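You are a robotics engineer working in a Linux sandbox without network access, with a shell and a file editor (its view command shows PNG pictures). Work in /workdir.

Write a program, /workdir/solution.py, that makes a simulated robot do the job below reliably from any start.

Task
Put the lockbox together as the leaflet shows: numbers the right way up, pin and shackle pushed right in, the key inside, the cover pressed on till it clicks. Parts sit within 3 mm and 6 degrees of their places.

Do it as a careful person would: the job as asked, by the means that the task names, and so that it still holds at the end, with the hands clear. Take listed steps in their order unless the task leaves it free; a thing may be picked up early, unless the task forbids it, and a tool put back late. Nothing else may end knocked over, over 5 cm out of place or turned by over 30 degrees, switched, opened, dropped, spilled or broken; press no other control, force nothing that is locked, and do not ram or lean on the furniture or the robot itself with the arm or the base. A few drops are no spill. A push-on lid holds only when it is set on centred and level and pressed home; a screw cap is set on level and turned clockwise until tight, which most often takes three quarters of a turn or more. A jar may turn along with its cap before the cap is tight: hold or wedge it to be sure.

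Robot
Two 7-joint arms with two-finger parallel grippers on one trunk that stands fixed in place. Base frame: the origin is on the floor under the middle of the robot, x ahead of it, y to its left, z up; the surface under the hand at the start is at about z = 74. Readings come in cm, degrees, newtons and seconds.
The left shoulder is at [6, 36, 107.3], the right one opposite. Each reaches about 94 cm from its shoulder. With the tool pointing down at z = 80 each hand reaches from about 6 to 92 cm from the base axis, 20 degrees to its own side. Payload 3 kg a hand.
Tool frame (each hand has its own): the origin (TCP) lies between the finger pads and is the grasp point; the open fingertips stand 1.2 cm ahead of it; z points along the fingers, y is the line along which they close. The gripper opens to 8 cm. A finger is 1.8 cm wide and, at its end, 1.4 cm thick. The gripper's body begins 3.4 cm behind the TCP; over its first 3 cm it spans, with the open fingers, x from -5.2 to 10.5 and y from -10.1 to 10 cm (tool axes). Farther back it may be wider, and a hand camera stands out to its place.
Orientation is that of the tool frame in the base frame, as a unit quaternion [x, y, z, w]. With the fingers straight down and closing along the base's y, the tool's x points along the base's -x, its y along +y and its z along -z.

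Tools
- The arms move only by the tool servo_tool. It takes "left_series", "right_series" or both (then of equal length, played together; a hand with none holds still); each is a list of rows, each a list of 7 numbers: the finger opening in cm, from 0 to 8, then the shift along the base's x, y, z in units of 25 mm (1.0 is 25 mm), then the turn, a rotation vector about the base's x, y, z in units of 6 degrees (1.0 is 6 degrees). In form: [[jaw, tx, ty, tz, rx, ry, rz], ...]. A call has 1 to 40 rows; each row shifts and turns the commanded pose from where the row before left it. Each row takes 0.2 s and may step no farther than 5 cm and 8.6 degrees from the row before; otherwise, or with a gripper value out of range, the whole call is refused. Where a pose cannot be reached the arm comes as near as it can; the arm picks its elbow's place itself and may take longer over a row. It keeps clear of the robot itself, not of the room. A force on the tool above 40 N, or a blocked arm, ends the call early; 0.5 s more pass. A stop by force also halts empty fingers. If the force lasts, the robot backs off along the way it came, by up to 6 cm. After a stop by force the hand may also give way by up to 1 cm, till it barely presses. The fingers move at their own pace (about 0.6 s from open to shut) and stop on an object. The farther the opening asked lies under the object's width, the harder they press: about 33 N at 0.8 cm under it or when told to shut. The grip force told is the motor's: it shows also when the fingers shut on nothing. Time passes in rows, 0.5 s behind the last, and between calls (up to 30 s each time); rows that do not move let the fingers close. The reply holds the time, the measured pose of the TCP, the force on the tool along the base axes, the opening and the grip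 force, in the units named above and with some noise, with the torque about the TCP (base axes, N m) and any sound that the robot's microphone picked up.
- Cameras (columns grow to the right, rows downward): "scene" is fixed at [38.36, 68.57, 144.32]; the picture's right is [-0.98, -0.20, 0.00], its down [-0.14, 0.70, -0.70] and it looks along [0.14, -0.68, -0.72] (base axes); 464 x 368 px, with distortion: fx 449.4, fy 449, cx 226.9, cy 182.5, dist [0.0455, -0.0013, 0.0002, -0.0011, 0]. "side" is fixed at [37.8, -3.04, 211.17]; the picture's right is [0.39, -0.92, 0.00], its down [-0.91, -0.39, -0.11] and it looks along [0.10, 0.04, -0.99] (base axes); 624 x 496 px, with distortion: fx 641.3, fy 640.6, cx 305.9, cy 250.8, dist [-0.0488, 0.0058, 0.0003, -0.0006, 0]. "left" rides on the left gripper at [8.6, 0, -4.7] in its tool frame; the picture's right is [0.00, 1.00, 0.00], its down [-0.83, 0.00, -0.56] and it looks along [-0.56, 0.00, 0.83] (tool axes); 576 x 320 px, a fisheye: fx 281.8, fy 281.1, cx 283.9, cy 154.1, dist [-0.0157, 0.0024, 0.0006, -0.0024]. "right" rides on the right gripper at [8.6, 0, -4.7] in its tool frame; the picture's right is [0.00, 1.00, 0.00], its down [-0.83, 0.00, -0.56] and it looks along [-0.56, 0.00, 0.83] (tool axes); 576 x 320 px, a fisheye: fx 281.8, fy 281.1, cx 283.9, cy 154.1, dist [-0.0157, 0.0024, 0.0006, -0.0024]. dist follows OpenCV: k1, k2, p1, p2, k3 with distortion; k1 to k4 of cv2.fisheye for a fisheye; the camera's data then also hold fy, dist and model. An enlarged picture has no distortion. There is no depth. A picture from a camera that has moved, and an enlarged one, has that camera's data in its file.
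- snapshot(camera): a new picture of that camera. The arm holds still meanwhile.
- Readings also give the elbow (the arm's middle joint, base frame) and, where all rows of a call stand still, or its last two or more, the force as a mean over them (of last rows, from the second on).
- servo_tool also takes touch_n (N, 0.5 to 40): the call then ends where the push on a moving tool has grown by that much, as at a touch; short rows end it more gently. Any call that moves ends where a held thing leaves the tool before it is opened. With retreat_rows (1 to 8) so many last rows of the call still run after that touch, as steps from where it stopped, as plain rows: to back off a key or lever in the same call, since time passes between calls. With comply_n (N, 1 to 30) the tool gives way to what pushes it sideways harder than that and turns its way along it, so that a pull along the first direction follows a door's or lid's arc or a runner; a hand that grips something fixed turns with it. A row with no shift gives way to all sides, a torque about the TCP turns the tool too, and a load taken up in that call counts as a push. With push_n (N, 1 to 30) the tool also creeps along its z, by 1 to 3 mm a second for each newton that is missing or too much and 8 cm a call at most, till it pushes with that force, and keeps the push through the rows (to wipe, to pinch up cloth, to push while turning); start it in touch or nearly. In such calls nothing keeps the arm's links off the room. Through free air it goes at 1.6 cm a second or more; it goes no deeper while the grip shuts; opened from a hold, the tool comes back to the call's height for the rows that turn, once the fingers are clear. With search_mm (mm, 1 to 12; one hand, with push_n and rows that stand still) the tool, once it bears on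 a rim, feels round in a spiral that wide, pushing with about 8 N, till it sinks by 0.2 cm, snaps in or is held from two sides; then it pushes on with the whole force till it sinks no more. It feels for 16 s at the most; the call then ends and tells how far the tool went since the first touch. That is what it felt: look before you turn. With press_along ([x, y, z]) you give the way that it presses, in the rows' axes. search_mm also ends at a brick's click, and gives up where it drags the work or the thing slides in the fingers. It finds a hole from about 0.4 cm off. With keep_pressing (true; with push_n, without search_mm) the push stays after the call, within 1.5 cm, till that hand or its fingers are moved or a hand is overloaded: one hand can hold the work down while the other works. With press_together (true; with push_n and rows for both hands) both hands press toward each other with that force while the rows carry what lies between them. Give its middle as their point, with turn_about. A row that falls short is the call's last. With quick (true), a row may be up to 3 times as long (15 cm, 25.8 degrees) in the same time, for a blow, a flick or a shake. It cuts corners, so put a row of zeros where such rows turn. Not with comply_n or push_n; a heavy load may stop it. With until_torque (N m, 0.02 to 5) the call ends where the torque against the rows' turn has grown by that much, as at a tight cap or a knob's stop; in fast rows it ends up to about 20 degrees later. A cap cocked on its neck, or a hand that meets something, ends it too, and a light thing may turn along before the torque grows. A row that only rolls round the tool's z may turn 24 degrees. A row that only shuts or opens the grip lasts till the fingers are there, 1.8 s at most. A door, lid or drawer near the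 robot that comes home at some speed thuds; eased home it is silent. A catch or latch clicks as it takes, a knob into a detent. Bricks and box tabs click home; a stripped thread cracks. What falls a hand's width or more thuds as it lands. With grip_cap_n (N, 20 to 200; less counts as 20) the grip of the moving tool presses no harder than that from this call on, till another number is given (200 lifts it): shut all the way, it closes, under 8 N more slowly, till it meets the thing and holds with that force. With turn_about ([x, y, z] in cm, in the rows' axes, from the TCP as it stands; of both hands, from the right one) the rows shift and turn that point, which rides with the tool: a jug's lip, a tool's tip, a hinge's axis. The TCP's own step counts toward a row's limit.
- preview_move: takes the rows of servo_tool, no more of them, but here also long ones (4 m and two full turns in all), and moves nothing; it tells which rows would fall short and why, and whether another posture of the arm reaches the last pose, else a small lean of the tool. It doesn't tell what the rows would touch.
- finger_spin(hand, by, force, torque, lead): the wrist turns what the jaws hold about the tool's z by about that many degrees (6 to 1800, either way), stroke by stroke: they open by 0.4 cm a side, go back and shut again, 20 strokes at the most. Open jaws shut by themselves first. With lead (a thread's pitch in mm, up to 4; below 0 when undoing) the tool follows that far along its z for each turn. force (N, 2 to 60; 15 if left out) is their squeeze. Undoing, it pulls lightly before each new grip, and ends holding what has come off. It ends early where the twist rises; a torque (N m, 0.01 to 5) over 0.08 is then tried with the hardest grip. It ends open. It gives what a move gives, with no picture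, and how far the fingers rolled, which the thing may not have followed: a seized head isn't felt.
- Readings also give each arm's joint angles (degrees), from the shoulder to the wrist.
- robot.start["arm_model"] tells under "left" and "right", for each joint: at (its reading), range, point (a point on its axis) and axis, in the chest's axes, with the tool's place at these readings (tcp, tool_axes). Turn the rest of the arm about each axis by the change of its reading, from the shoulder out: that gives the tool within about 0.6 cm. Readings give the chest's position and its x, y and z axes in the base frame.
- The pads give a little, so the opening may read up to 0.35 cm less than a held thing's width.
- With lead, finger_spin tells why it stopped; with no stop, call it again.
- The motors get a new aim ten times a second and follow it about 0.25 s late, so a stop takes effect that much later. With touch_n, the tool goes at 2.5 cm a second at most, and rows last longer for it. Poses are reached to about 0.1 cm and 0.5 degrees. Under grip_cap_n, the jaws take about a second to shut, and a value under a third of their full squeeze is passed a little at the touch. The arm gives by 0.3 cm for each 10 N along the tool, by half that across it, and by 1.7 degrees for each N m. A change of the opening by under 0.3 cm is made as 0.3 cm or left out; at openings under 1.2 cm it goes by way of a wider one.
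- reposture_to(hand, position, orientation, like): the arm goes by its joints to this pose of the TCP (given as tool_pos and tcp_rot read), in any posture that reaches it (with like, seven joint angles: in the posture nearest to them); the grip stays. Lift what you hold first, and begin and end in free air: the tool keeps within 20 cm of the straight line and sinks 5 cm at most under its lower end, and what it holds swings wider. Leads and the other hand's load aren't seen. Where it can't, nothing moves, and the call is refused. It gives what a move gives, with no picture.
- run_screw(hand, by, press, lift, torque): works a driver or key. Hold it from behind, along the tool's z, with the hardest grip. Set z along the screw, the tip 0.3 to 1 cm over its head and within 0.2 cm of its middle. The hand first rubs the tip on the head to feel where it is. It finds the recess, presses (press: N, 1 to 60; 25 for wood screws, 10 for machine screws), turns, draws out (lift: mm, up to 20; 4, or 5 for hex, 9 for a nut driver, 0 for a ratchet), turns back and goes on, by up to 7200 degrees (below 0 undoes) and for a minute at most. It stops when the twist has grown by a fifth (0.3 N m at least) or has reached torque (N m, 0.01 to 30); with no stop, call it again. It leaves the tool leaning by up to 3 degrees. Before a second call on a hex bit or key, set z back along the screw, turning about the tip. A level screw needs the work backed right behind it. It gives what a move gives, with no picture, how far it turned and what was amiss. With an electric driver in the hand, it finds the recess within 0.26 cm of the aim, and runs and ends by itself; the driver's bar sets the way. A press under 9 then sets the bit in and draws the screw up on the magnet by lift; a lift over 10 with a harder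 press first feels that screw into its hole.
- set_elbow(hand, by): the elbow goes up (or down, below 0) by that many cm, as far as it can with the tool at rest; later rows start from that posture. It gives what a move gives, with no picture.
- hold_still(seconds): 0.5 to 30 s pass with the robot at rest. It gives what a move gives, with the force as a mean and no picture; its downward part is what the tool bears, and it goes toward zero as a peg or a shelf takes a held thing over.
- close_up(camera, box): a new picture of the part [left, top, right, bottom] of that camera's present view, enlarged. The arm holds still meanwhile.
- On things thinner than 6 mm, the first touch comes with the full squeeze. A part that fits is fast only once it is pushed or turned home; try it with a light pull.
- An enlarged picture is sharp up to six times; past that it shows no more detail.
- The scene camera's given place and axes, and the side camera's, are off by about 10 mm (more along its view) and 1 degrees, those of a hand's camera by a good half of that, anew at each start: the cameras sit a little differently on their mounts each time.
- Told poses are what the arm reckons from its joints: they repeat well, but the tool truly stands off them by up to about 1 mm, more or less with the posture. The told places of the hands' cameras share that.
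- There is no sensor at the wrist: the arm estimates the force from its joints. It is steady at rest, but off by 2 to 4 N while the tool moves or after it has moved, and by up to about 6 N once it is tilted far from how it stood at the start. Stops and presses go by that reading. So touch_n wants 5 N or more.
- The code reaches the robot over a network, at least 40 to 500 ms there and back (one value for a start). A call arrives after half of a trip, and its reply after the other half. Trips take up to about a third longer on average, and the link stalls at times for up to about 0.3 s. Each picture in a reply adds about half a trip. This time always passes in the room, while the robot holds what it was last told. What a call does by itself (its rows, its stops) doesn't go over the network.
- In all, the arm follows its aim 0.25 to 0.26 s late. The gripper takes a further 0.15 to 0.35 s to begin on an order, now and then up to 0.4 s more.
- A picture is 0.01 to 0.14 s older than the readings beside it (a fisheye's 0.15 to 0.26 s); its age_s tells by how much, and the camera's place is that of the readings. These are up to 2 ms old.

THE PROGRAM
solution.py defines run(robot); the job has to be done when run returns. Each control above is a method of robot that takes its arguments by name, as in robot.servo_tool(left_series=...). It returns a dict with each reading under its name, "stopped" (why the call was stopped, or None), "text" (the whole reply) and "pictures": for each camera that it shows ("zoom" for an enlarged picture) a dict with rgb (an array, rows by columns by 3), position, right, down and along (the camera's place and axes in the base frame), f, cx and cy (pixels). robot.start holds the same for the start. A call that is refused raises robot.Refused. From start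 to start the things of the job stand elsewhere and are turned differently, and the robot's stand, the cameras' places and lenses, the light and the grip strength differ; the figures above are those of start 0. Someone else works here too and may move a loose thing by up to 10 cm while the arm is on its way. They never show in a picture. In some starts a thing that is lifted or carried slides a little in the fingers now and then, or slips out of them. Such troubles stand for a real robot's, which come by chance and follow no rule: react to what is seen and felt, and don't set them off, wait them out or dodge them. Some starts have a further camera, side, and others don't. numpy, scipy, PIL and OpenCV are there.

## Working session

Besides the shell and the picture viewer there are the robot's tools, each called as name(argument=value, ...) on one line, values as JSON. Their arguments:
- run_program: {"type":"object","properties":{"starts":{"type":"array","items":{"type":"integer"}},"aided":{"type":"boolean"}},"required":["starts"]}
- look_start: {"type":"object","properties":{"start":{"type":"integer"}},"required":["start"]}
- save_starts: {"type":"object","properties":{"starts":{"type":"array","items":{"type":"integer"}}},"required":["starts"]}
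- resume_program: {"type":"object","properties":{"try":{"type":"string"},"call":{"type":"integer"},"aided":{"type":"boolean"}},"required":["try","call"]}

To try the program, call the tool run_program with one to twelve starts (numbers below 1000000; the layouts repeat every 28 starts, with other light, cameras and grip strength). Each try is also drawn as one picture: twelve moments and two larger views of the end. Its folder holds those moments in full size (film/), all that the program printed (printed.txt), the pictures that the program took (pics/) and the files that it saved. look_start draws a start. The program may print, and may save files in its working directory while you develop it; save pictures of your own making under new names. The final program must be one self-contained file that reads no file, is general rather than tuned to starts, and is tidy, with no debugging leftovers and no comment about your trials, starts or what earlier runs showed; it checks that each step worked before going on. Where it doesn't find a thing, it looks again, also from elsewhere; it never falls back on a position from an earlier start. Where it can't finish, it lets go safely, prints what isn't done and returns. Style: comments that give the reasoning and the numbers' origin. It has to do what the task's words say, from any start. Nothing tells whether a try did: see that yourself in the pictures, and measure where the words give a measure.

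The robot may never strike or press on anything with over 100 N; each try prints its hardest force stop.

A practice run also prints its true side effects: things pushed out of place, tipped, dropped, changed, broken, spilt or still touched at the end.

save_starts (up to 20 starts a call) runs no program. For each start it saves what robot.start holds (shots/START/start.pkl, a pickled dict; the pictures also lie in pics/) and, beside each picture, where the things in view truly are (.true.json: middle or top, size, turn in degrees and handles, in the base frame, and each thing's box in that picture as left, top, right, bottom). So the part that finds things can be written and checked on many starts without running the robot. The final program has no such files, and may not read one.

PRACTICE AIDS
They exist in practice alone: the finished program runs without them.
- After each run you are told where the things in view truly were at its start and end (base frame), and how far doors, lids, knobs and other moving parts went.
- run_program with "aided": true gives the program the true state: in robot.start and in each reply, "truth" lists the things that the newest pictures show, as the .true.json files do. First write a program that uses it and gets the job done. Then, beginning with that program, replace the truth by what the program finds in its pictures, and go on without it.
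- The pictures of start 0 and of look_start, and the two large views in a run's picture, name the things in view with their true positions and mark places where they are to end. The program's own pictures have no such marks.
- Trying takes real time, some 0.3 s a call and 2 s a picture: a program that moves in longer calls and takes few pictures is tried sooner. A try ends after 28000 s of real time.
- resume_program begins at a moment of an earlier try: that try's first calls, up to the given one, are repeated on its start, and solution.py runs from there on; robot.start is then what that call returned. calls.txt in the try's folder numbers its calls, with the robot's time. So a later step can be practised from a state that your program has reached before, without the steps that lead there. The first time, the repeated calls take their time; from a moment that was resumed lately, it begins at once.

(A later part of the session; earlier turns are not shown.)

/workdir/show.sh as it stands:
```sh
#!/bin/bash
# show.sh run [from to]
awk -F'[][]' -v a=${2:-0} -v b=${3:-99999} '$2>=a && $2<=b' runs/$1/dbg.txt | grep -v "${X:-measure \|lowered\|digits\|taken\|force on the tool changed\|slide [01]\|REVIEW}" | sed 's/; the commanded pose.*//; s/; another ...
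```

```bash
cd /workdir; cat src/60_scene.py src/70_plan.py
```

```text
# ---------------------------------------------------------------------------
# The table: what lies where, and where there is room
# ---------------------------------------------------------------------------

CELL, MAP_CORNER, MAP_SHAPE = 0.25, np.array([10.0, -70.0]), (440, 560)
WOOD_HEIGHT = 2.4  # of the highest block
LEAST_SCORE = 0.25  # of a candidate in an overview; true parts reach 0.3 to 0.9


def cells(points):
    index = np.clip(((points[..., :2] - MAP_CORNER) / CELL).astype(int), 0, np.subtract(MAP_SHAPE, 1))
    return index[..., 0], index[..., 1]


def footprint(T, low, high, margin=0.0):
    """The cells under a posed box."""
    outline = cv2.convexHull(np.int32(np.c_[cells(corners(T, low, high, margin))[::-1]]))
    return cv2.fillConvexPoly(np.zeros(MAP_SHAPE, np.uint8), outline, 1) > 0


def disc(radius):
    return cv2.getStructuringElement(cv2.MORPH_ELLIPSE, (2 * round(radius / CELL) + 1,) * 2)


@functools.cache
def body_points(part, spacing):
    """The cover counts as plate, handle and what hangs under it, the leaflet as a wedge."""
    if part is LEAFLET:
        points = level_grid(np.arange(-22, 22, spacing), np.arange(-0.7, 20, spacing), 0.0).reshape(-1, 3)
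        points[:, 2] = np.minimum((points[:, 1] + 0.8) * math.tan(math.radians(LEAFLET_SLOPE)), 27.5)
        return points
    if part is COVER:
        return skin([(part.low, (3.9, 7.2, 0.35)), ((-1.7, -3.3, 0), (1.7, -2.0, 1.55))], spacing)
    return skin([(part.low, part.high)], spacing)


def best_apart(candidates, count):
    """The best of some poses with scores, but no two in one place."""
    best = []
    for candidate in sorted(candidates, key=lambda candidate: -candidate[1]):
        if len(best) < count and all(gap(candidate[0], other[0])[0] > 1.6 for other in best):
            best.append(candidate)
    return best


class Thing:
    """A part where it is. Its rest is None once it has been put into the case."""

    def __init__(self, part, rest, T):
        self.part, self.rest, self.T = part, rest, T
        self.read = rest is not WHEEL_STANDING  # only a close look tells which way up a wheel's digits are

    def box(self):
        return self.T, self.part.low, self.part.high

    @property
    def flat(self):
        return self.part is WHEEL and abs(self.T[2, 0]) > 0.7

    @property
    def table_rest(self):
        return WHEEL_FLAT if self.flat else ON_TABLE[self.part]


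class Scene:
    def __init__(self, views, leaflet, edge, table):
        self.table, self.things = table, []
        self.overviews = [Overview(view, table) for view in views]
        self.fixed = np.full(MAP_SHAPE, -np.inf)
        places = level_grid(*(low + CELL * (np.arange(n) + 0.5) for low, n in zip(MAP_CORNER, MAP_SHAPE)), table)
        self.top = carry(inverse(edge), places)[..., 0] > 0.5
        if leaflet is not None:
            self.stamp(self.fixed, LEAFLET, leaflet)
        for overview in self.overviews:
            view = overview.view
            under = view.on_level(np.moveaxis(np.indices(view.rgb.shape[:2])[::-1], 0, -1), table)
            overview.untaken &= self.top[cells(under)] & (abs(under[..., 1]) < 56)
            if leaflet is not None:
                overview.untaken &= ~silhouette(view, leaflet @ turn(X, LEAFLET_SLOPE), (-21.5, 0, -0.3), (21.5, 31, 0))
        self.bare = self.top & np.any([o.at(~o.tints["dark"] & ~o.tints["wood"], places) for o in self.overviews], 0)
        # From wherever it is seen, a point inside a block is covered by wood, something dark or the shackle's thin rod.
        inside = places + 0.9 * Z
        wood = np.any([o.at(o.tints["wood"] & o.untaken, inside) for o in self.overviews], 0)
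        for o in self.overviews:
            wood &= ~ndimage.binary_opening(o.at(~o.tints["wood"] & ~o.tints["dark"], inside), disc(0.5))
        self.wood = cv2.morphologyEx(np.uint8(wood), cv2.MORPH_CLOSE, disc(0.75)) > 0

    # --- finding

    def find(self, rests, count, doubted, least=LEAST_SCORE):
        """Adds the best candidates for a part. Those at doubted places have failed a closer look."""
        found, heights = [], self.heights()
        for rest in rests if count > 0 else ():
            candidates = [candidate for overview in self.overviews for candidate in overview.candidates(rest)]
            if rest.part is COVER:
                # It is looked for level, and then fits only faintly if it leans.
                tilted = (self.tilted_cover(T) for T, _ in best_apart(candidates, 4))
                candidates = [candidate for candidate in tilted if candidate.score > COVER.seen]
            for T, score in candidates:
                score *= 0.6 ** sum(how is rest and gap(T, where)[0] < 1.5 for how, where in doubted)
                if score > least:
                    found.append((T, score * 0.6 ** self.unlikely(rest, T, heights), rest))
        for T, _, rest in best_apart(found, count):
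            self.add(Thing(rest.part, rest, T))

    def unlikely(self, rest, T, heights):
        if rest.part is WHEEL:
            # The slots in the wooden holder and the borders of dark things look much like wheels.
            return int(heights[cells(T[:3, 3])] > self.table)
        if rest is SHACKLE_ON_EDGE:
            return 2  # half a shackle is far more easily seen in something else than a whole one
        return int(rest.part in (PIN, SHACKLE) and rest.propped != (self.wood_round(T) > 0.6))

    def tilted_cover(self, T):
        ends = corners(T, COVER.low, COVER.high)
        nearest = sorted(self.overviews, key=lambda o: (-o.at(o.usable, ends).sum(), gap(o.view.camera, T)[0]))
        views, hands = [o.view for o in nearest[:2]], nearest[0].hand + nearest[1].hand
        return max((measure_tilted(COVER, T @ turn(Z, yaw), views, hands) for yaw in (0, 180)),
                   key=lambda found: found.score)

    def wood_round(self, T):
        """The share of wood on a circle round a place."""
        return self.wood[cells(T[:3, 3] + 1.4 * ring(0, 1, 16).points[:, [1, 2, 0]])].mean()

    def add(self, thing):
        self.things.append(thing)
        for overview in self.overviews:
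            overview.untaken &= ~silhouette(overview.view, *thing.box(), 0.3)
        if not thing.rest or (thing.part in (PIN, KEY, CASE) and not thing.rest.propped):
            # Brass and red pass for wood.
            self.wood &= ~footprint(*thing.box(), 1.0 if thing.T[2, 3] > self.table + 2 else 0.6)
        if thing.part is not COVER:
            self.bare |= footprint(*thing.box(), 1.0) & self.top

    def of(self, part):
        return [thing for thing in self.things if thing.part is part and thing.rest]

    @property
    def case(self):
        return next(iter(self.of(CASE)), None)

    def along_with(self, thing):
        """A thing and all that moves when it does."""
        return [thing] + [other for other in self.things if thing.part is CASE and not other.rest]

    def put(self, thing, T):
        move = T @ inverse(thing.T)
        for other in self.along_with(thing):
            other.T = move @ other.T

    def covered(self, thing, without):
        """Whether the cover lies on a thing."""
        inner = carry(thing.T, 0.8 * body_points(thing.part, 0.5))
        return any(footprint(*cover.box())[cells(inner)].any() and cover.T[2, 3] > thing.T[2, 3]
                   for cover in self.of(COVER) if cover is not thing and cover not in without)

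    def on_table(self, T, rest):
        return shift(T[0, 3], T[1, 3], self.table) @ turn(Z, yaw_of(T @ inverse(rest.lift))) @ rest.lift

    # --- room

    def stamp(self, heights, part, T):
        points = carry(T, body_points(part, 0.15))
        np.maximum.at(heights, cells(points), points[:, 2])

    def heights(self, without=(), margin=0.25, unpropped=None):
        """How high everything stands, widened by a margin, were some things and one's support away."""
        wood = self.wood
        if unpropped and unpropped.rest.propped:
            # The pin's head stands out over the holder's edge; the other two lie on top of their blocks.
            low = (3.0, *PIN.low[1:]) if unpropped.part is PIN else unpropped.part.low
            wood = wood & ~footprint(unpropped.T, low, unpropped.part.high, 0.3 if unpropped.part is COVER else 2.5)
        heights = np.where(wood, np.maximum(self.fixed, self.table + WOOD_HEIGHT), self.fixed)
        for thing in self.things:
            if thing not in without:
                self.stamp(heights, thing.part, thing.T)
        return np.maximum(cv2.dilate(heights + margin, disc(margin)), self.table - 0.05)

    def detours(self, carried, start, end):
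        """Ways by two spots on which a load passes over fewer things than on the straight way, the best first."""
        def near(mask, reach):
            return ndimage.distance_transform_edt(~mask) * CELL < reach

        radius = np.linalg.norm(carried[0].part.high[:2])
        risk = 1 + 5 * near(self.heights(carried) > self.table, radius + 1.5) + 30 * near(~self.top, radius + 2)
        if self.case not in carried:
            # What falls into the case is the hardest to get back.
            risk += 60 * near(footprint(*self.case.box()), min(radius, 2.0) - 0.2)
        spots = np.r_[[start, end], level_grid(range(27, 72, 4), range(-40, 41, 4), start[2]).reshape(-1, 3)]
        ways = spots[None] - spots[:, None]
        legs = np.linalg.norm(ways[..., :2], axis=-1) * np.mean(
            [risk[cells(spots[:, None] + share * ways)] for share in np.linspace(0.02, 0.98, 30)], 0)
        cost = legs[0][:, None] + legs + legs[1][None]
        best = np.unravel_index(np.argsort(cost, axis=None)[:200], cost.shape)
        return [spots[[i, j]] for i, j in zip(*best) if cost[i, j] < legs[0, 1] - 3]

    def room(self, heights):
        """For each cell, how far the table is bare all round; below 0, how far it is to the bare table."""
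        free = self.bare & ~self.wood & (heights < self.table)
        return (ndimage.distance_transform_edt(free) - ndimage.distance_transform_edt(~free)) * CELL


def clears(points, heights):
    return bool((points[:, 2] > heights[cells(points)]).all())


# ---------------------------------------------------------------------------
# Planning: which arm takes what, in which grip, and where it goes
# ---------------------------------------------------------------------------

HOVER = 8.0  # from this far above a grip the camera has the part in the middle of its picture
ELBOW_ROOM = 3.0  # left round what is set down: a finger and its way to open


@dataclass(frozen=True, eq=False)
class Grip:
    G: np.ndarray  # the tool's pose in the part's frame
    width: float  # of the part between the pads
    opening: float
    cost: float  # 0 if the part can go into the case in this grip
    settle: np.ndarray = field(default_factory=lambda: np.eye(4))  # from how the part is to lie to how it is let go


def grips(at, yaws, width, opening, cost=0):
    """Upright grips with the TCP at `at`, and leaning ones whose fingertips come just as far down."""
    for yaw in yaws:
        for lean in (0, 12, -12, 24, -24, 36, -36):
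            rise = TIP * (math.cos(math.radians(lean)) - 1) + 0.9 * abs(math.sin(math.radians(lean)))
            yield Grip(at @ hand_pose((0, 0, rise), yaw, lean), width, opening, cost + abs(lean) / 12)


def over_pin(x):
    """Upright over a point of a pin that lies on its head and its tip, the fingertips just off the table."""
    return shift(x, 0, 0) @ turn(Y, 3.3) @ shift(0, 0, TIP + 0.09 - carry(PIN_LYING.lift, x * X)[2])


def standing_up(yaw):
    """A flat wheel is taken with the hand leaning one way and let go with it leaning the other way, each as far
    as the hand clears the table. It is then 11 degrees short of upright, and would take 21 to fall back."""
    G = inverse(WHEEL_FLAT.lift) @ turn(Z, yaw) @ hand_pose((0.32, 0, 1.57), 0, 48)
    return Grip(G, 3.0, 4.4, 1, pose(0.15 * Z, (hand_pose((0, 0, 0), 0, -31) @ inverse(G))[:3, :3]))


STANDING_UP = [standing_up(yaw) for yaw in range(0, 360, 20)]
GRIPS = {
    # Over its centre of mass, beside the pin's head once that is in the way, or above a block that stands close by.
    CASE: [grip for y, z, cost in ((0.3, -1.2, 0), (2.6, -1.2, 2.5), (-2.2, -1.2, 3), (0.3, 0.12, 3.5))
           for grip in grips(shift(0, y, z), (90, -90), 7.8, 8.0, cost)],
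    # Between the case's other wheels there is room for the fingers only on a wheel's rim.
    WHEEL: [*grips(shift(0, 0, 0.65), (0, 180), 3.0, 4.0), *grips(shift(0, 0, 0.65), (90, -90), 1.2, 2.2, 1)],
    # Pin and shackle go in with the camera on the case's side, where it sees both. The pin's head
    # is taken so far out that the fingers clear the case when it is home.
    PIN: [*grips(over_pin(4.15), (0,), 1.2, 2.4), *grips(over_pin(4.15), (180,), 1.2, 2.4, 1),
          *grips(over_pin(0), (0, 180), 0.46, 1.6, 3), *grips(over_pin(-2), (0, 180), 0.46, 1.6, 4)],
    SHACKLE: [*grips(shift(0, 1.2, 0.9), (90,), 5.1, 6.3), *grips(shift(0, 1.2, 0.9), (-90,), 5.1, 6.3, 1),
              *grips(shift(0, -0.5, 0.9), (90, -90), 5.1, 6.3, 1), *grips(shift(0, -2.2, 0.9), (90, -90), 5.1, 6.3, 2)],
    KEY: [*grips(shift(-1.56, 0, 1.15), (0, 180), 2.5, 3.6)],
    COVER: [*grips(shift(0, -2.67, 1.75), (0, 180), 1.25, 3.0)],
}
# Above these points of a part the shut fingertips can bear on it.
BEARINGS = {KEY: [(-1.56, 0, 0)], PIN: [(3.8, 0, 0), (-2, 0, 0)], WHEEL: [(0, 0, 0)],
            SHACKLE: [(0, 3.75, 0), *((x, y, 0) for x in (LEG, -LEG) for y in (1, -3))]}


@dataclass(frozen=True, eq=False)
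class Step:
    name: str
    part: Part
    home: np.ndarray  # the part's pose in the finished case
    over: tuple  # from there to where it is clear of the case's top
    feelers: tuple  # if it is stopped, it is tried this far off, in turn: about as far as its place takes it from
    way: np.ndarray = None  # from home to where a part that is pushed in from the side starts

    def at(self, C, offset=(0, 0, 0)):
        return C @ pose(offset) @ self.home

    def station(self, C, G):
        """Where the part is held while it and the case are measured: beside the case, where it stands
        out against the table. The camera is then over the case, or leans so as to see it."""
        if self.way is None:
            beside = -np.sign(G[0, 0]) * (CASE.high[0] + self.part.high[0] + 1.1)
            return self.at(C, self.over + (beside - self.home[0, 3]) * X)
        return self.at(C, self.way + self.over) @ G @ turn(Y, 30) @ inverse(G)


# In the leaflet's order. Pin and shackle start with their tips 0.5 cm before the wall.
STEPS = [*(Step(f"wheel {k + 1}", WHEEL, pose(AXLE + x * X), (0, 0, 3.9), (0.12 * X,)) for k, x in enumerate(CRADLES)),
         Step("pin", PIN, pose(AXLE + 0.85 * X), (0, 0, 4.5), (0.18 * Z, 0.18 * Y, 0.35 * Z), 8.1 * X),
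         Step("shackle", SHACKLE, shift(0, 8.5, -1.82), (0, 0, 4.5), (0.18 * Z, 0.18 * X, 0.35 * Z), 3.95 * Y),
         Step("key", KEY, shift(0, -5.1, -1.25), (0, 0, 3.2), ()),
         Step("cover", COVER, np.eye(4), (0, 0, 3.3), (0.12 * X, 0.12 * Y))]


def find_in_wall(step, C, views, screens):
    """A pin or shackle, and how far it is from home. If it was let go on its way in, it sags about the mouth
    of its hole, at most till it meets the table. None if it rather lies on the table before the hole."""
    part, out, length, found = SHINING if step.part is SHACKLE else step.part, unit(step.way), max(step.way), []
    mouth = C @ pose(np.where(out, CASE.high, step.home[:3, 3])) @ turn(Z, 90 * out[1])
    screens = [*screens, (C, CASE.low, CASE.high)]
    fall = step.home[2, 3] - CASE.low[2] - part.high[2]
    for depth in np.arange(-0.15, length - 0.5, 0.1):
        level = inverse(mouth) @ step.at(C, depth * out)
        sag = min(3 + 9 * depth, math.degrees(fall / corners(level, part.low, part.high)[:, 0].max()) + 1) / 2
        moves = turn(Y, sag) @ grid(0, 0, 0, 0, (sag, 1.5), (sag / 2, 1.5))
        best = search(mounted(part.edges, level), mouth, views, moves, part.channel, 0.08, screens)
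        found.append((Fit(best.T @ level, best.score), depth))
    best, depth = max(found, key=lambda candidate: candidate[0].score)
    fallen = step.at(C, step.way + (0, 0, CASE.low[2] - step.home[2, 3])) @ ON_TABLE[step.part].lift
    moves = grid((1.5, 0.15), (1.5, 0.15), 0, 0, 0, (12, 2))
    rival = search(part.edges, fallen, views, moves, part.channel, 0.08, screens)
    return (best.T, depth) if best.score > max(0.27, rival.score) else (None, length)


def find_in_case(step, C, views, screens):
    """Where a step's part is in or on the case (None if it isn't seen there), and whether that is its place."""
    home, view = step.at(C), views[-1]
    if step.part is WHEEL:
        # In its cradle a wheel has about 0.15 cm of play. Upright digits give over 0.4, an empty cradle about 0.
        return None, max(digits_upright(view, home @ shift(x, 0, 0)) for x in (-0.15, 0, 0.15)) > 0.22
    if step.part is KEY:
        screens = [*screens, *((C, *wall) for wall in WALLS)]
        return None, contrast(KEY, measure(KEY, home, view, 0.45, 12, screens).T, view, screens) > 0.4
    if step.part is COVER:
        tilted = (measure_tilted(COVER, home @ shift(x, 0, 0), views, screens) for x in (0, -1.2, 1.2))
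        for T, score in itertools.chain([measure(COVER, home, view, 0.75, 5, screens)], tilted):
            # The open case has the cover's outline too, so the letters decide: they give 0.98, the case under 0.6.
            if score > COVER.seen and contrast(replace(COVER, edges=letter_edges), T, view, screens) > 0.75:
                distance, angle = gap(T, home)
                return T, distance < 0.45 and angle < 3
        return None, False
    T, depth = find_in_wall(step, C, views, screens)
    return T, depth < 0.45


# place: where the thing is to end on the table, or None if it goes into the case. A grip of no width drags it there.
Move = namedtuple("Move", "cost thing arm grip place")


def has_room(arm, T, opening, heights, for_fingers=None):
    """Whether a hand can come down to a pose."""
    return (arm.comfortable(T) and arm.comfortable(raised(T, HOVER)) and clears(carry(T, HAND_POINTS), heights)
            and clears(carry(T, finger_points(opening)), heights if for_fingers is None else for_fingers))


def cheapest(moves):
    return min(moves, key=lambda move: move.cost, default=None)


class Planner:
    """Finds the next move for the steps that are left. It moves nothing."""

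    def __init__(self, arms, scene, steps, mishaps):
        self.arms, self.scene, self.steps, self.mishaps = arms, scene, steps, mishaps
        # By the time of a step, the parts of the earlier ones no longer lie about.
        self.spaces, gone = {}, scene.along_with(scene.case)
        for step in steps:
            gone = gone + scene.of(step.part)
            self.spaces[step] = scene.heights(gone)

    def cost(self, arm, T):
        """An arm likes a pose in the middle of its reach, and none at which something went wrong."""
        gaps = [gap(T, where) for who, where in self.mishaps if who is arm]
        return abs(arm.stretch(T) - 45) / 50 + 1.5 * sum(distance < 1.5 and angle < 8 for distance, angle in gaps)

    def picks(self, thing, without=()):
        if self.scene.covered(thing, without):
            return []
        heights, beside = self.scene.heights(without), self.scene.heights([thing, *without], unpropped=thing)
        return [Move(grip.cost + self.cost(arm, thing.T @ grip.G), thing, arm, grip, None)
                for arm in self.arms for grip in (STANDING_UP if thing.flat else GRIPS[thing.part])
                if has_room(arm, thing.T @ grip.G, grip.opening, heights, beside)]

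    def fitters(self, step, C):
        """The arms and grips with which a step can be done on a case at C."""
        heights = self.spaces[step]
        poses = [step.at(C)] if step.way is None else [step.at(C, step.way * s) for s in (1, 0, 0.5, 0.25, 0.75)]
        if not all(self.scene.top[cells(T[:3, 3])] and clears(carry(T, body_points(step.part, 0.5)), heights)
                   for T in poses):
            return []
        return [(arm, grip) for arm in self.arms for grip in GRIPS[step.part] if not grip.cost
                and all(has_room(arm, T @ grip.G, grip.opening, heights) for T in [*poses, step.station(C, grip.G)])]

    def site_cost(self, C, picks):
        """How many parts would have to change grips for a case at C; None if a step can't be done there."""
        cost = 0
        for step in sorted(self.steps, key=lambda step: step.way is None):
            fitters = self.fitters(step, C)
            if not fitters or (step.way is not None and self.crowds(step, C)):
                return None
            cost += sum(not any((move.arm, move.grip) in fitters for move in moves)
                        for thing, moves in picks.items() if thing.part is step.part) / (3 if step.part is WHEEL else 1)
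        return cost

    def crowds(self, step, C):
        """Whether what this step leaves standing out of the case would be too near to a later part."""
        taken = footprint(step.at(C), step.part.low, step.part.high, ELBOW_ROOM - 0.5)
        return any(taken[cells(carry(thing.T, grip.G[:3, 3]))] for later in self.steps[self.steps.index(step) + 1:]
                   for thing in self.scene.of(later.part) for grip in GRIPS[later.part][:1])

    def places(self, thing, near):
        """Poses on bare table with room all round, the nearest first; the ways into the case stay free."""
        scene, rest = self.scene, ON_TABLE[thing.part]
        heights = scene.heights(scene.along_with(thing))
        for step in self.steps:
            if step.way is not None and thing.part is not CASE:
                heights[footprint(step.at(scene.case.T, step.way), step.part.low, step.part.high)] = np.inf
        room = scene.room(heights)
        outline = np.concatenate([carry(inverse(thing.T) @ other.T, body_points(other.part, 1.0))
                                  for other in scene.along_with(thing)])
        spots = level_grid(range(30, 72, 2), range(-40, 41, 2), scene.table).reshape(-1, 3)
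        turns = [turn(Z, yaw_of(thing.T) + yaw) @ rest.lift for yaw in sorted(range(-180, 180, 15), key=abs)]
        for spot in sorted(spots, key=lambda spot: np.linalg.norm(spot[:2] - near)):
            if room[cells(spot)] > ELBOW_ROOM:
                for T in (pose(spot) @ turned for turned in turns):
                    if room[cells(carry(T, outline))].min() > ELBOW_ROOM:
                        yield T

    def relocation(self, thing, near, judge=lambda T: 0):
        """The best way to set a thing down elsewhere; judge gives a place's cost, or None if it won't do."""
        picks, moves = sorted(self.picks(thing), key=lambda move: move.cost), []
        heights = self.scene.heights(self.scene.along_with(thing))
        for T in self.places(thing, near) if picks else ():
            cost = judge(T)
            pick = None if cost is None else next(
                (m for m in picks if has_room(m.arm, T @ m.grip.settle @ m.grip.G, m.grip.opening, heights)), None)
            if pick:
                T = T @ pick.grip.settle
                cost += self.cost(pick.arm, T @ pick.grip.G) + np.linalg.norm(T[:2, 3] - near) / 20
                moves.append(pick._replace(cost=pick.cost + cost, place=T))
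                if len(moves) == 60:
                    break
        return cheapest(moves)

    def clearing(self, thing):
        """A way to move a neighbour that keeps the fingers from a thing."""
        for other in sorted(self.scene.things, key=lambda other: gap(other.T, thing.T)[0]):
            if other.rest and other is not thing and self.picks(thing, self.scene.along_with(other)):
                move = self.case_move() if other.part is CASE else self.aside(other)
                if move:
                    return move
        return None

    def aside(self, thing):
        """A way to set a thing down well clear of where it is."""
        taken = footprint(*thing.box(), ELBOW_ROOM)

        def judge(T):
            if taken[cells(carry(T, body_points(thing.part, 1.0)))].any():
                return None
            return self.site_cost(T, {}) if thing.part is CASE else 0

        return self.relocation(thing, np.array([45.0, thing.T[1, 3]]), judge)

    def dragging(self, thing):
        """A way to draw a thing into the open under the shut fingertips, if that gives it clearly more room."""
        scene, part, moves = self.scene, thing.part, []
        free = thing.rest is ON_WOOD[part] or (thing.rest.lift is not None and not thing.rest.propped)
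        if part not in BEARINGS or not free or scene.covered(thing, ()):
            return None
        heights, outline = scene.heights([thing], 0.1), carry(thing.T, body_points(part, 0.5))
        room, ways = scene.room(heights), level_grid(range(-9, 10), range(-9, 10), 0.0).reshape(-1, 3)
        lengths = np.linalg.norm(ways, axis=1)
        rooms = np.array([room[cells(outline + share * ways[:, None])].min(1) for share in np.linspace(0, 1, 12)])
        gains = np.minimum(rooms[-1], ELBOW_ROOM + 0.5) - rooms[0] - 0.1 * lengths
        gains *= rooms.min(0) > np.minimum(rooms[0], 0.3) - 0.3
        half = part.high[0] if thing.flat else part.high[2]
        for top in carry(thing.T, BEARINGS[part]) + half * Z:
            # Pressed on top of a block, it might take the block along, so it then goes only a little way.
            high = top[2] > scene.table + 2 * half + 0.7
            best = (gains * (lengths < (3.2 if high else np.inf))).argmax()
            beside = scene.heights([thing], 0.1, thing) if high else heights
            for arm, yaw, (x, y) in itertools.product(self.arms, range(0, 360, 30), (
                    (0, 0), (0.6, 0), (-0.6, 0), (0, 0.9), (0, -0.9))) if gains[best] > 0.8 else ():
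                T = hand_pose(top + TIP * Z, yaw) @ shift(x, y, 0)
                if all(has_room(arm, pose(share * ways[best]) @ T, 0.0, heights, beside) for share in (0, 0.5, 1)):
                    clearance = room[cells(corners(T, (-0.9, -1.45, 0), (0.9, 1.45, 0)))].min().clip(0, 0.8)
                    cost = self.cost(arm, T) + math.hypot(x, y) + 2 * (high - clearance)
                    grip = Grip(inverse(thing.T) @ T, 0, 0, 0)
                    moves.append(Move(cost, thing, arm, grip, pose(ways[best]) @ thing.T))
        return cheapest(moves)

    def free_picks(self):
        """How each loose thing could be taken, were the case and the other wheels out of the way."""
        return {thing: self.picks(thing, self.scene.along_with(self.scene.case) + self.scene.of(WHEEL))
                for thing in self.scene.things if thing.rest}

    def case_move(self):
        picks = self.free_picks()
        # Both arms work well in front of the robot's middle.
        return self.relocation(self.scene.case, np.array([44.0, 0.0]), lambda C: self.site_cost(C, picks))

    def next_move(self):
        case, step = self.scene.case, self.steps[0]
        if self.site_cost(case.T, {}) is None:
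            return self.case_move() or self.clearing(case)
        if self.steps == STEPS:
            # Moving the empty case once may save several parts a change of grip.
            move = self.case_move()
            if move and move.cost + 0.5 < self.site_cost(case.T, self.free_picks()):
                return move
        things, fitters = self.scene.of(step.part), self.fitters(step, case.T)
        for thing in things:
            # Where two grips have failed, the map is wrong about the room.
            failures = sum(gap(where, thing.T)[0] < 5 for _, where in self.mishaps)
            move = failures % 3 == 2 and thing.table_rest is not WHEEL_STANDING and self.dragging(thing)
            if move:
                return move
        # A part from the table is taken more exactly than one that has fallen onto a block.
        direct = cheapest(move._replace(cost=move.cost + self.cost(move.arm, step.at(case.T) @ move.grip.G)
                                        + 3 * (thing.rest is ON_WOOD[step.part]))
                          for thing in things for move in self.picks(thing) if (move.arm, move.grip) in fitters)
        if direct and direct.cost < 3:
            return direct
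        for thing in things:
            heights = self.scene.heights([thing])
            move = self.relocation(thing, np.array([48.0, (thing.T[1, 3] + case.T[1, 3]) / 2]), lambda T: min(
                (self.cost(arm, T @ grip.G) for arm, grip in fitters
                 if has_room(arm, T @ grip.G, grip.opening, heights)), default=None))
            if move:
                return move
        last_resorts = (way(thing) for way in (self.clearing, self.dragging) for thing in things)
        return direct or next(filter(None, last_resorts), None)
```

```bash
cd /workdir; cat dbg.py | head -150; X="digits\|taken\|REVIEW\|force on the tool changed" W=190 ./show.sh 054_start140 0 520
```

```text
# ===== development hooks =====
import pickle as _pk, time as _tm, traceback as _tb
np.set_printoptions(suppress=True,precision=2,linewidth=220)
MOST_MOVES=36;DROPS=[]
_TRUTH={};_LOG=[];_J=[];_ST={'n':0,'job':None,'pic':0}
class _Robot:
    def __init__(s,r): s._r=r;s.start=r.start;s.Refused=r.Refused
    def __getattr__(s,k):
        f=getattr(s._r,k)
        def g(**kw):
            job=_ST['job'];key=[q for q in kw if q.endswith('_series')]
            if k=='servo_tool' and job and job.move and _ST.get('rows') is not None:
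                rows=kw[key[0]];n=_ST['rows']
                if n<len(rows):
                    _ST['rows']=None
                    if n: f(**{**kw,key[0]:rows[:n]});_ST['n']+=1
                    _ST['n']+=1;r=dict(f(**{key[0]:[[min(8,job.move.grip.width+1)]+[0]*6]*2}));r['stopped']='injected: the held thing left the tool'
                    _p('   stop INJECTED at',r[key[0][:-7]+'_tool_pos']);return r
                _ST['rows']-=len(rows)
            _ST['n']+=1;r=f(**kw)
            if k=='close_up': _ST['pic']+=1
            for t in r.get('truth') or (): _TRUTH[t['name']]=t
            if k=='servo_tool':
                h=[l for l in r['text'].split('\n') if l.startswith('heard')]
                if r['stopped'] or h: _p('   stop',(r['stopped'] or '')[:260 if '40 N' in (r['stopped'] or '') else 90],h)
            if k=='servo_tool' and 'short' in r['text']: _p('   short',r['text'][:160].replace('\n',' '))
            if 'clock' in r: _ST['t']=r['clock']
            if k=='servo_tool':
                h='left' if 'left_series' in kw else 'right';_J.append((_ST['n'],h,r[h+'_tool_pos'],r[h+'_joint angles']))
            if k=='preview_move' and 'fall short' in r['text']: _p('   preview',r['text'][:200].replace('\n',' '))
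            return r
        return g
def _p(*a):
  with open('dbg.txt','a') as f: print('[%d] %.0fs'%(_ST['n'],_ST.get('t',0)),*a,file=f)
_print=print
def print(*a,file=None):
    if file is None: _p('!!',*a);_print(*[str(x)[:70] if 'Traceback' not in str(x) else str(x)[-600:] for x in a])
    else: _print(*a,file=file)
def _note(name,view,items,screens=()):
    im=view.rgb[:,:,::-1].copy()
    for k,(m,T) in enumerate(items):
        for q in trace(m,T,view,screens).pixels:
            if abs(q).max()<5000: cv2.circle(im,tuple(np.round(q*16).astype(int)),10,[(0,0,255),(0,255,0),(255,255,0)][k%3],-1,cv2.LINE_AA,4)
    cv2.putText(im,'%d %s'%(_ST['n'],name),(4,16),0,.55,(0,255,255),1)
    cv2.imwrite('n%03d_%s.jpg'%(_ST['n'],name.split()[0]),im,[1,80])
_look_in=Arm.look_in
def _li(s,box):
    v=_look_in(s,box);v.no=_ST['pic'];v.corr=(s.T,s.mount);return v
Arm.look_in=_li
def _rec(kind,view,**kw): _LOG.append(dict(kind=kind,no=view.no,call=_ST['n'],corr=view.corr,**kw))
_measure,_mc,_mh,_ms,_mf=measure,measure_tilted,measure_held,measure_slide,measure_fallen
def measure(part,T,view,radius,angle,screens=(),spread=FLAT):
    f=_measure(part,T,view,radius,angle,screens,spread);_p('  measure',part.name,'%.2f'%f.score,as_six(inverse(T)@f.T)[[0,1,2,5]])
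    _note('%s %.2f'%(part.name,f.score),view,[(part.edges,f.T)],screens);_rec('measure',view,part=part.name,T=T,out=f.T,score=f.score,screens=screens);return f
def measure_tilted(part,T,views,screens=()):
    f=_mc(part,T,views,screens)
    if len(views)==1:
        _p('  measure cover %.2f'%f.score,as_six(inverse(T)@f.T));_note('cover %.2f'%f.score,views[0],[(COVER.edges,f.T)],screens);_rec('cover',views[0],T=T,out=f.T,score=f.score,screens=screens)
    return f
def measure_fallen(part,T,views,screens):
    f=_mf(part,T,views,screens);_p('  FALLEN',part.name,'%.2f'%f.score,len(views),f.T[:3,3],np.degrees(np.arcsin(f.T[2,:2])).round(),'off',(f.T-T)[:3,3])
    _note('fallen %.2f'%f.score,views[-1],[(part.edges,f.T)],screens)
    _LOG.append(dict(kind='fallen',call=_ST['n'],views=[(v.no,v.corr) for v in views],part=part.name,T=T,out=f.T,score=f.score,screens=screens));return f
def measure_held(part,T,view,screens):
    f=_mh(part,T,view,screens);_p('  held',part.name,'%.2f'%f.score,as_six(inverse(view.tool)@f.T@inverse(T)@view.tool))
    _note('held %.2f'%f.score,view,[(part.edges,f.T)],screens);_rec('held',view,part=part.name,T=T,out=f.T,score=f.score,screens=screens);return f
def measure_slide(T,view,way,distances,screens):
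    part=CASE;f=_ms(T,view,way,distances,screens);_p('  slide %.2f'%f.score,'%.2f'%((f.T-T)[:3,3]@way))
    _note('slide %.2f'%f.score,view,[(part.edges,f.T)],screens);_rec('slide',view,T=T,out=f.T,score=f.score,screens=screens,way=way);return f
def _wrap(cls,name,after=None,before=None):
    f=getattr(cls,name)
    def g(s,*a,**k):
        if before: before(s,*a,**k)
        r=f(s,*a,**k)
        if after: after(s,r,*a,**k)
        return r
    setattr(cls,name,g)
def _desc(m):
    return 'none' if not m else '%s at %s %d, %s arm, cost %.1f (grip %d lean %d) %s'%(m.thing.part.name,m.thing.T[:2,3].round(1),yaw_of(m.thing.T),m.arm.name,m.cost,m.grip.cost,np.linalg.norm(lean_and_yaw(m.thing.T@m.grip.G)[0]),'' if m.place is None else '-> %s %d'%(m.place[:2,3],yaw_of(m.place)))
_wrap(Planner,'next_move',lambda s,r:_p('PLAN',s.steps[0].name,':',_desc(r)))
_wrap(Arm,'calibrate',lambda s,r:_p('cal',s.name,'%.2f'%s.calibration,as_six(inverse(s.told_mount)@s.mount)))
_wrap(Job,'feel_table',lambda s,r,a:_p('table %.3f'%s.table,a.force))
def _map(job,*a):
    sc=job.scene;_p('SURVEY',*['%s(%.1f %.1f %d)'%(t.part.name,*t.T[:2,3],yaw_of(t.T)) for t in sc.things if t.rest])
    h=sc.heights();im=np.zeros(MAP_SHAPE+(3,),np.uint8);im[sc.bare]=(200,200,200);k=h>job.table
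    im[k]=cv2.applyColorMap(np.uint8(np.clip((h-74)*30,0,255)),cv2.COLORMAP_JET)[k];cv2.imwrite('map%03d.png'%_ST['n'],np.ascontiguousarray(im[::-1,::-1]))
    _LOG.append(dict(kind='survey',call=_ST['n'],views=[(o.view.no,o.view.corr) for o in sc.overviews],table=job.table,done=[STEPS.index(s) for s in job.done],things=[(t.part.name,t.T) for t in sc.things]))
_wrap(Job,'survey',_map)
_wrap(Job,'take',lambda s,r,m:_p('  taken, width',m.arm.width))
_wrap(Job,'lower',lambda s,r,arm,goal,*a:_p('  lowered',(arm.T-goal)[:3,3],arm.force,'rows left',_ST.get('rows')))
_wrap(Job,'slide_home',lambda s,r,arm,step:_p('  slide_home',r,as_six(inverse(step.at(s.scene.case.T))@arm.T@inverse(s.G)),arm.force))
_du=digits_upright
def digits_upright(view,W):
    r=_du(view,W);abs(r)>.15 and _p('  digits %.2f'%r);return r
_fic=find_in_case
def find_in_case(step,C,views,screens):
    r=_fic(step,C,views,screens);_rec('review',views[-1],step=STEPS.index(step),C=C,out=r,screens=screens,camera=views[-1].camera)
    _p('  review',step.name,r[1],'' if r[0] is None else as_six(inverse(step.at(C))@r[0]))
    _note('review',views[-1],[(step.part.edges,step.at(C) if r[0] is None else r[0])],screens)
    return r
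_wrap(Job,'review',lambda s,r,*a:_p('REVIEW done:',len(s.done)))
_wrap(Arm,'unwind',lambda s,r:_p('  unwound',s.name,s.joints))
_wrap(Job,'press_on',lambda s,r,arm,home:_p('  press_on',r,(arm.T-home)[:3,3],arm.force))
_wrap(Job,'__init__',lambda s,r,*a:_ST.update(job=s))
_wrap(Job,'take',None,lambda s,m:_arm_drop(m))
def _arm_drop(m):
    _ST['rows']=None
    for k,(name,rows) in enumerate(DROPS):
        if name==m.thing.part.name: _ST['rows']=rows;del DROPS[k];break
_run=run
def run(robot):
    t=_tm.time()
    try: _run(_Robot(robot))
    except Exception: print(_tb.format_exc())
    _pk.dump(_LOG,open('log.pkl','wb'));_pk.dump(_J,open('joints.pkl','wb'));_p('real %.0fs pics %d'%(_tm.time()-t,_ST['pic']))
[11] 11s cal left 1.00 [ 0.21 -0.62 -1.17  0.09  0.6  -0.09]
[19] 16s cal right 1.00 [ 0.29 -0.17 -1.03 -0.3  -0.03  0.54]
[78] 106s table 74.010 [-1.   0.2 -1.5]
[78] 106s SURVEY case(61.0 0.2 88) cover(53.4 33.1 -177) key(45.5 4.3 173) pin(59.6 -18.5 -91) shackle(76.9 -18.9 -68) wheel(44.4 -7.4 36) wheel(49.6 -18.1 12) wheel(58.2 14.9 109)
[78] 106s PLAN wheel 1 : case at [61.   0.2] 88, left arm, cost 0.9 (grip 0 lean 0) -> [34. -4.] -31
[86] 146s   measure case 0.96 [0.04 0.21 0.06 0.06]
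[90] 150s   measure case 0.82 [-0.    0.04  0.07  0.15]
[94] 156s   lowered [-0.02 -0.03  0.03] [ 1.2 -0.6  0.1] rows left None
[103] 172s   lowered [0.01 0.11 0.13] [ 0.5  0.9 -5.6] rows left None
[107] 177s PLAN wheel 1 : wheel at [58.2 14.9] 109, left arm, cost 0.2 (grip 0 lean 0) 
[112] 183s   measure wheel 0.93 [ 0.1   0.23 -0.01 -0.32]
[112] 183s PLAN wheel 1 : wheel at [57.9 14.9] -71, left arm, cost 0.2 (grip 0 lean 0) 
[116] 188s   measure wheel 0.88 [-0.06 -0.03  0.02 -0.28]
[118] 192s   lowered [-0.03  0.    0.  ] [ 0.7 -0.1  0.2] rows left None
[127] 206s   held wheel 0.88 [ 0.02  0.   -0.03 -0.   -0.62 -0.07]
[128] 206s   measure case 0.72 [ 0.02 -0.03 -0.05 -0.4 ]
[128] 206s   measure case 0.49 [-0.03 -0.59 -0.01  0.05]
[128] 206s   measure case 0.49 [-0.03  0.71 -0.01  0.05]
[128] 206s   measure case 0.50 [-0.04 -0.4  -0.04 -0.  ]
[128] 206s   measure case 0.50 [-0.04  0.9  -0.04 -0.  ]
[128] 206s   measure case 0.48 [-0.01  0.4  -0.02  0.1 ]
[132] 214s   lowered [0.04 0.08 0.08] [1.  0.6 0.4] rows left None
[140] 224s   measure case 0.66 [ 0.05 -0.    0.04  0.  ]
[141] 224s   review wheel 1 True 
[141] 224s PLAN wheel 2 : wheel at [44.4 -7.4] 36, left arm, cost 0.2 (grip 0 lean 0) 
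[146] 232s   measure wheel 0.93 [ 0.12 -0.02 -0.01  1.42]
[146] 232s PLAN wheel 2 : wheel at [44.5 -7.4] -142, left arm, cost 0.2 (grip 0 lean 0) 
[151] 240s   measure wheel 1.00 [-0.1   0.06  0.   -0.16]
[155] 244s   measure wheel 0.88 [ 0.07 -0.05  0.02 -0.01]
[159] 250s   lowered [ 0.06 -0.01  0.07] [ 0.4  0.1 -0.1] rows left None
[166] 263s   held wheel 0.81 [ 0.09 -0.   -0.02  0.   -0.28  0.21]
[167] 263s   measure case 0.73 [-0.03 -0.   -0.05  0.09]
[167] 263s   measure case 0.30 [-0.01 -0.9  -0.08 -0.41]
[167] 263s   measure case 0.36 [ 0.08  0.41 -0.07  0.12]
[167] 263s   measure case 0.44 [-0.02 -0.42  0.03 -0.05]
[167] 263s   measure case 0.44 [-0.02  0.88  0.03 -0.05]
[167] 263s   measure case 0.46 [-0.01  0.4   0.01 -0.02]
[171] 272s   lowered [-0.01 -0.05  0.05] [1.2 0.4 0.5] rows left None
[178] 291s   unwound left [-9.4, -48.8, -10.8, 164.6, -9.1, 64.1, -12.6]
[183] 297s   measure case 0.67 [ 0.07  0.    0.07 -0.06]
[184] 297s   review wheel 2 True 
[185] 297s   review wheel 1 True 
[185] 297s PLAN wheel 3 : wheel at [ 49.6 -18.1] 12, right arm, cost 0.3 (grip 0 lean 0) 
[194] 313s   measure wheel 0.99 [0.3  0.03 0.01 1.22]
[194] 313s PLAN wheel 3 : wheel at [ 49.9 -18. ] -166, right arm, cost 0.3 (grip 0 lean 0) 
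[199] 321s   measure wheel 1.00 [ 0.13 -0.03  0.01  0.23]
[203] 325s   measure wheel 0.99 [ 0.01  0.    0.01 -0.59]
[207] 331s   lowered [ 0.02  0.02 -0.08] [-0.7  0.4  2. ] rows left None
[216] 346s   held wheel 0.81 [ 0.03 -0.    0.    0.    0.17 -0.03]
[217] 346s   measure case 0.87 [ 0.06  0.    0.04 -0.04]
[221] 354s   lowered [0.08 0.02 0.05] [-0.9  1.4  0.4] rows left None
[229] 368s   measure case 0.79 [-0.19 -0.01 -0.04  0.02]
[230] 368s   review wheel 3 True 
[231] 368s   review wheel 1 True 
[232] 368s   review wheel 2 True 
[232] 368s PLAN pin : pin at [ 59.6 -18.5] -91, right arm, cost 0.2 (grip 0 lean 3) 
[236] 374s   measure pin 0.64 [-0.07  0.21 -0.01  0.41]
[240] 378s   measure pin 0.61 [-0.01 -0.02 -0.    0.5 ]
[242] 382s   lowered [0.01 0.04 0.  ] [-0.5 -0.5  0.7] rows left None
[244] 384s    stop stopped in row 4 (right hand): the held thing left the tool
[244] 385s !! the right hand has lost what it held; looking again
[251] 396s   unwound right [-9.4, -48.9, -10.9, 164.6, -9.1, 64.1, -12.9]
[310] 459s   measure case 0.75 [-0.23 -0.09  0.03 -0.2 ]
[311] 459s   review pin False 
[312] 459s   review wheel 1 True 
[313] 459s   review wheel 2 True 
[314] 459s   review wheel 3 True 
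[319] 465s   measure case 0.86 [-0.25 -0.09  0.01 -0.13]
[320] 465s   review pin False 
[325] 472s   measure case 0.87 [-0.13 -0.18  0.01 -0.25]
[326] 472s   review pin False 
[340] 495s   FALLEN pin 0.67 3 [ 59.68 -18.6   75.43] [-2.  0.] off [ 0.13 -0.03  0.99]
[340] 495s SURVEY case(34.1 -4.0 -31) cover(53.6 33.0 -178) key(45.0 4.3 173) pin(59.7 -18.6 -90) shackle(76.9 -18.9 -68)
[340] 495s PLAN pin : pin at [ 59.7 -18.6] -90, right arm, cost 0.2 (grip 0 lean 4) -> [ 50. -12.] 89
[345] 515s   measure pin 0.64 [-0.04 -0.02 -0.01  0.17]
[348] 518s   measure pin 0.62 [ 0.04  0.02  0.05 -0.1 ]
[352] 524s   lowered [ 0.03  0.03 -0.07] [-0.3 -0.6  1. ] rows left None
[361] 541s   lowered [-0.05 -0.04  0.  ] [-0.7 -0.7  3.7] rows left None
[362] 541s    stop stopped in row 1 (right hand): the force on the tool passed its limit at 40 N (the readings are from after the stop)
[365] 547s PLAN pin : pin at [ 50. -12.] 89, right arm, cost 0.2 (grip 0 lean 0) 
[368] 548s   measure pin 0.97 [-0.19 -0.01  0.01 -0.34]
[372] 552s   measure pin 0.97 [ 0.02 -0.01  0.01  0.05]
[374] 556s   lowered [ 0.    0.09 -0.  ] [ 0.2 -1.1  1.4] rows left None
[381] 566s   held pin 0.96 [ 0.07 -0.01 -0.02  0.01  3.78  0.37]
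[382] 566s   measure case 0.85 [-0.24 -0.06  0.07 -0.14]
[386] 573s   lowered [-0.06  0.06 -0.03] [-1.2 -1.   1.4] rows left None
[391] 579s   slide 0.67 0.95
[391] 579s   slide_home False [ 7.5   0.01  0.05  0.27 -0.17 -0.18] [ 3.6 -0.9  1.1]
[399] 588s   held pin 0.97 [ 0.01 -0.   -0.03 -0.01  4.03 -0.14]
[400] 588s   measure case 0.83 [-0.01 -0.02  0.1  -0.22]
[404] 594s   lowered [-0.01 -0.01 -0.02] [-2.   0.7  0.2] rows left None
[407] 598s   slide 0.58 0.75
[407] 598s   slide_home False [ 7.38  0.    0.23 -0.07  0.07 -0.22] [ 5.  -2.7  0.9]
[415] 606s   held pin 0.99 [-0.04  0.    0.03 -0.   -1.33 -0.08]
[416] 606s   measure case 0.85 [-0.    0.01  0.08  0.22]
[420] 613s   lowered [0.02 0.02 0.03] [-1.5 -0.4  0.8] rows left None
[425] 618s   slide 0.70 0.90
[425] 618s   slide_home False [ 7.43  0.04 -0.15 -0.21 -0.46  0.25] [ 3.  -2.1  0. ]
[433] 627s   held pin 0.96 [ 0.    0.   -0.01 -0.   -0.76 -0.05]
[434] 627s   measure case 0.84 [ 0.01 -0.01  0.09  0.24]
[438] 634s   lowered [-0.02 -0.05  0.04] [-0.4  0.5  1.1] rows left None
[443] 640s   slide 0.74 0.80
[443] 640s   slide_home False [ 7.41  0.18  0.04  0.28 -0.    0.07] [ 2.  -3.7 -0.1]
[449] 646s   held pin 0.96 [-0.02  0.    0.   -0.    0.42 -0.  ]
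[450] 646s   measure case 0.83 [-0.01 -0.02  0.11  0.03]
[454] 653s   lowered [ 0.05 -0.04 -0.  ] [-2.3  0.   0. ] rows left None
[459] 658s   slide 0.62 0.90
[459] 658s   slide_home False [ 7.45 -0.15  0.06  0.1  -0.23  0.26] [ 4.2 -2.8  0. ]
[466] 666s   held pin 0.96 [-0.02 -0.    0.    0.    0.36  0.02]
[467] 666s   measure case 0.82 [ 0.03  0.05  0.1  -0.1 ]
[471] 673s   lowered [-0.07 -0.03  0.05] [-1.   1.5  0.4] rows left None
[476] 678s   slide 0.74 0.15
[478] 682s   slide 0.77 0.00
[480] 685s   slide 0.77 -0.10
[482] 689s   slide 0.67 0.15
[482] 689s   slide_home True [-0.11 -0.11  0.28  0.02 -0.37 -0.02] [ 2.5 -1.8 -1. ]
[487] 695s   measure case 0.83 [-0.33 -0.08 -0.05 -0.12]
[488] 695s   review pin False [ 0.45 -0.    0.16 -0.    3.53 -0.  ]
[489] 695s   review wheel 1 True 
[490] 695s   review wheel 2 True 
[491] 695s   review wheel 3 True 
[496] 701s   measure case 0.90 [-0.32 -0.08 -0.1  -0.21]
[497] 701s   review pin True [ 0.35 -0.    0.   -0.    0.08  0.  ]
[497] 701s PLAN shackle : shackle at [ 76.9 -18.9] -68, right arm, cost 0.4 (grip 0 lean 0) 
[502] 708s   measure shackle 0.96 [ 0.01  0.07  0.   -0.04]
[506] 712s   measure shackle 0.93 [0.01 0.01 0.01 0.15]
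[510] 718s   lowered [ 0.03 -0.07 -0.02] [-1.4  0.6  1.3] rows left None
[514] 721s    stop stopped in row 17 (right hand): the held thing left the tool
[514] 725s !! the right hand has lost what it held; looking again
```

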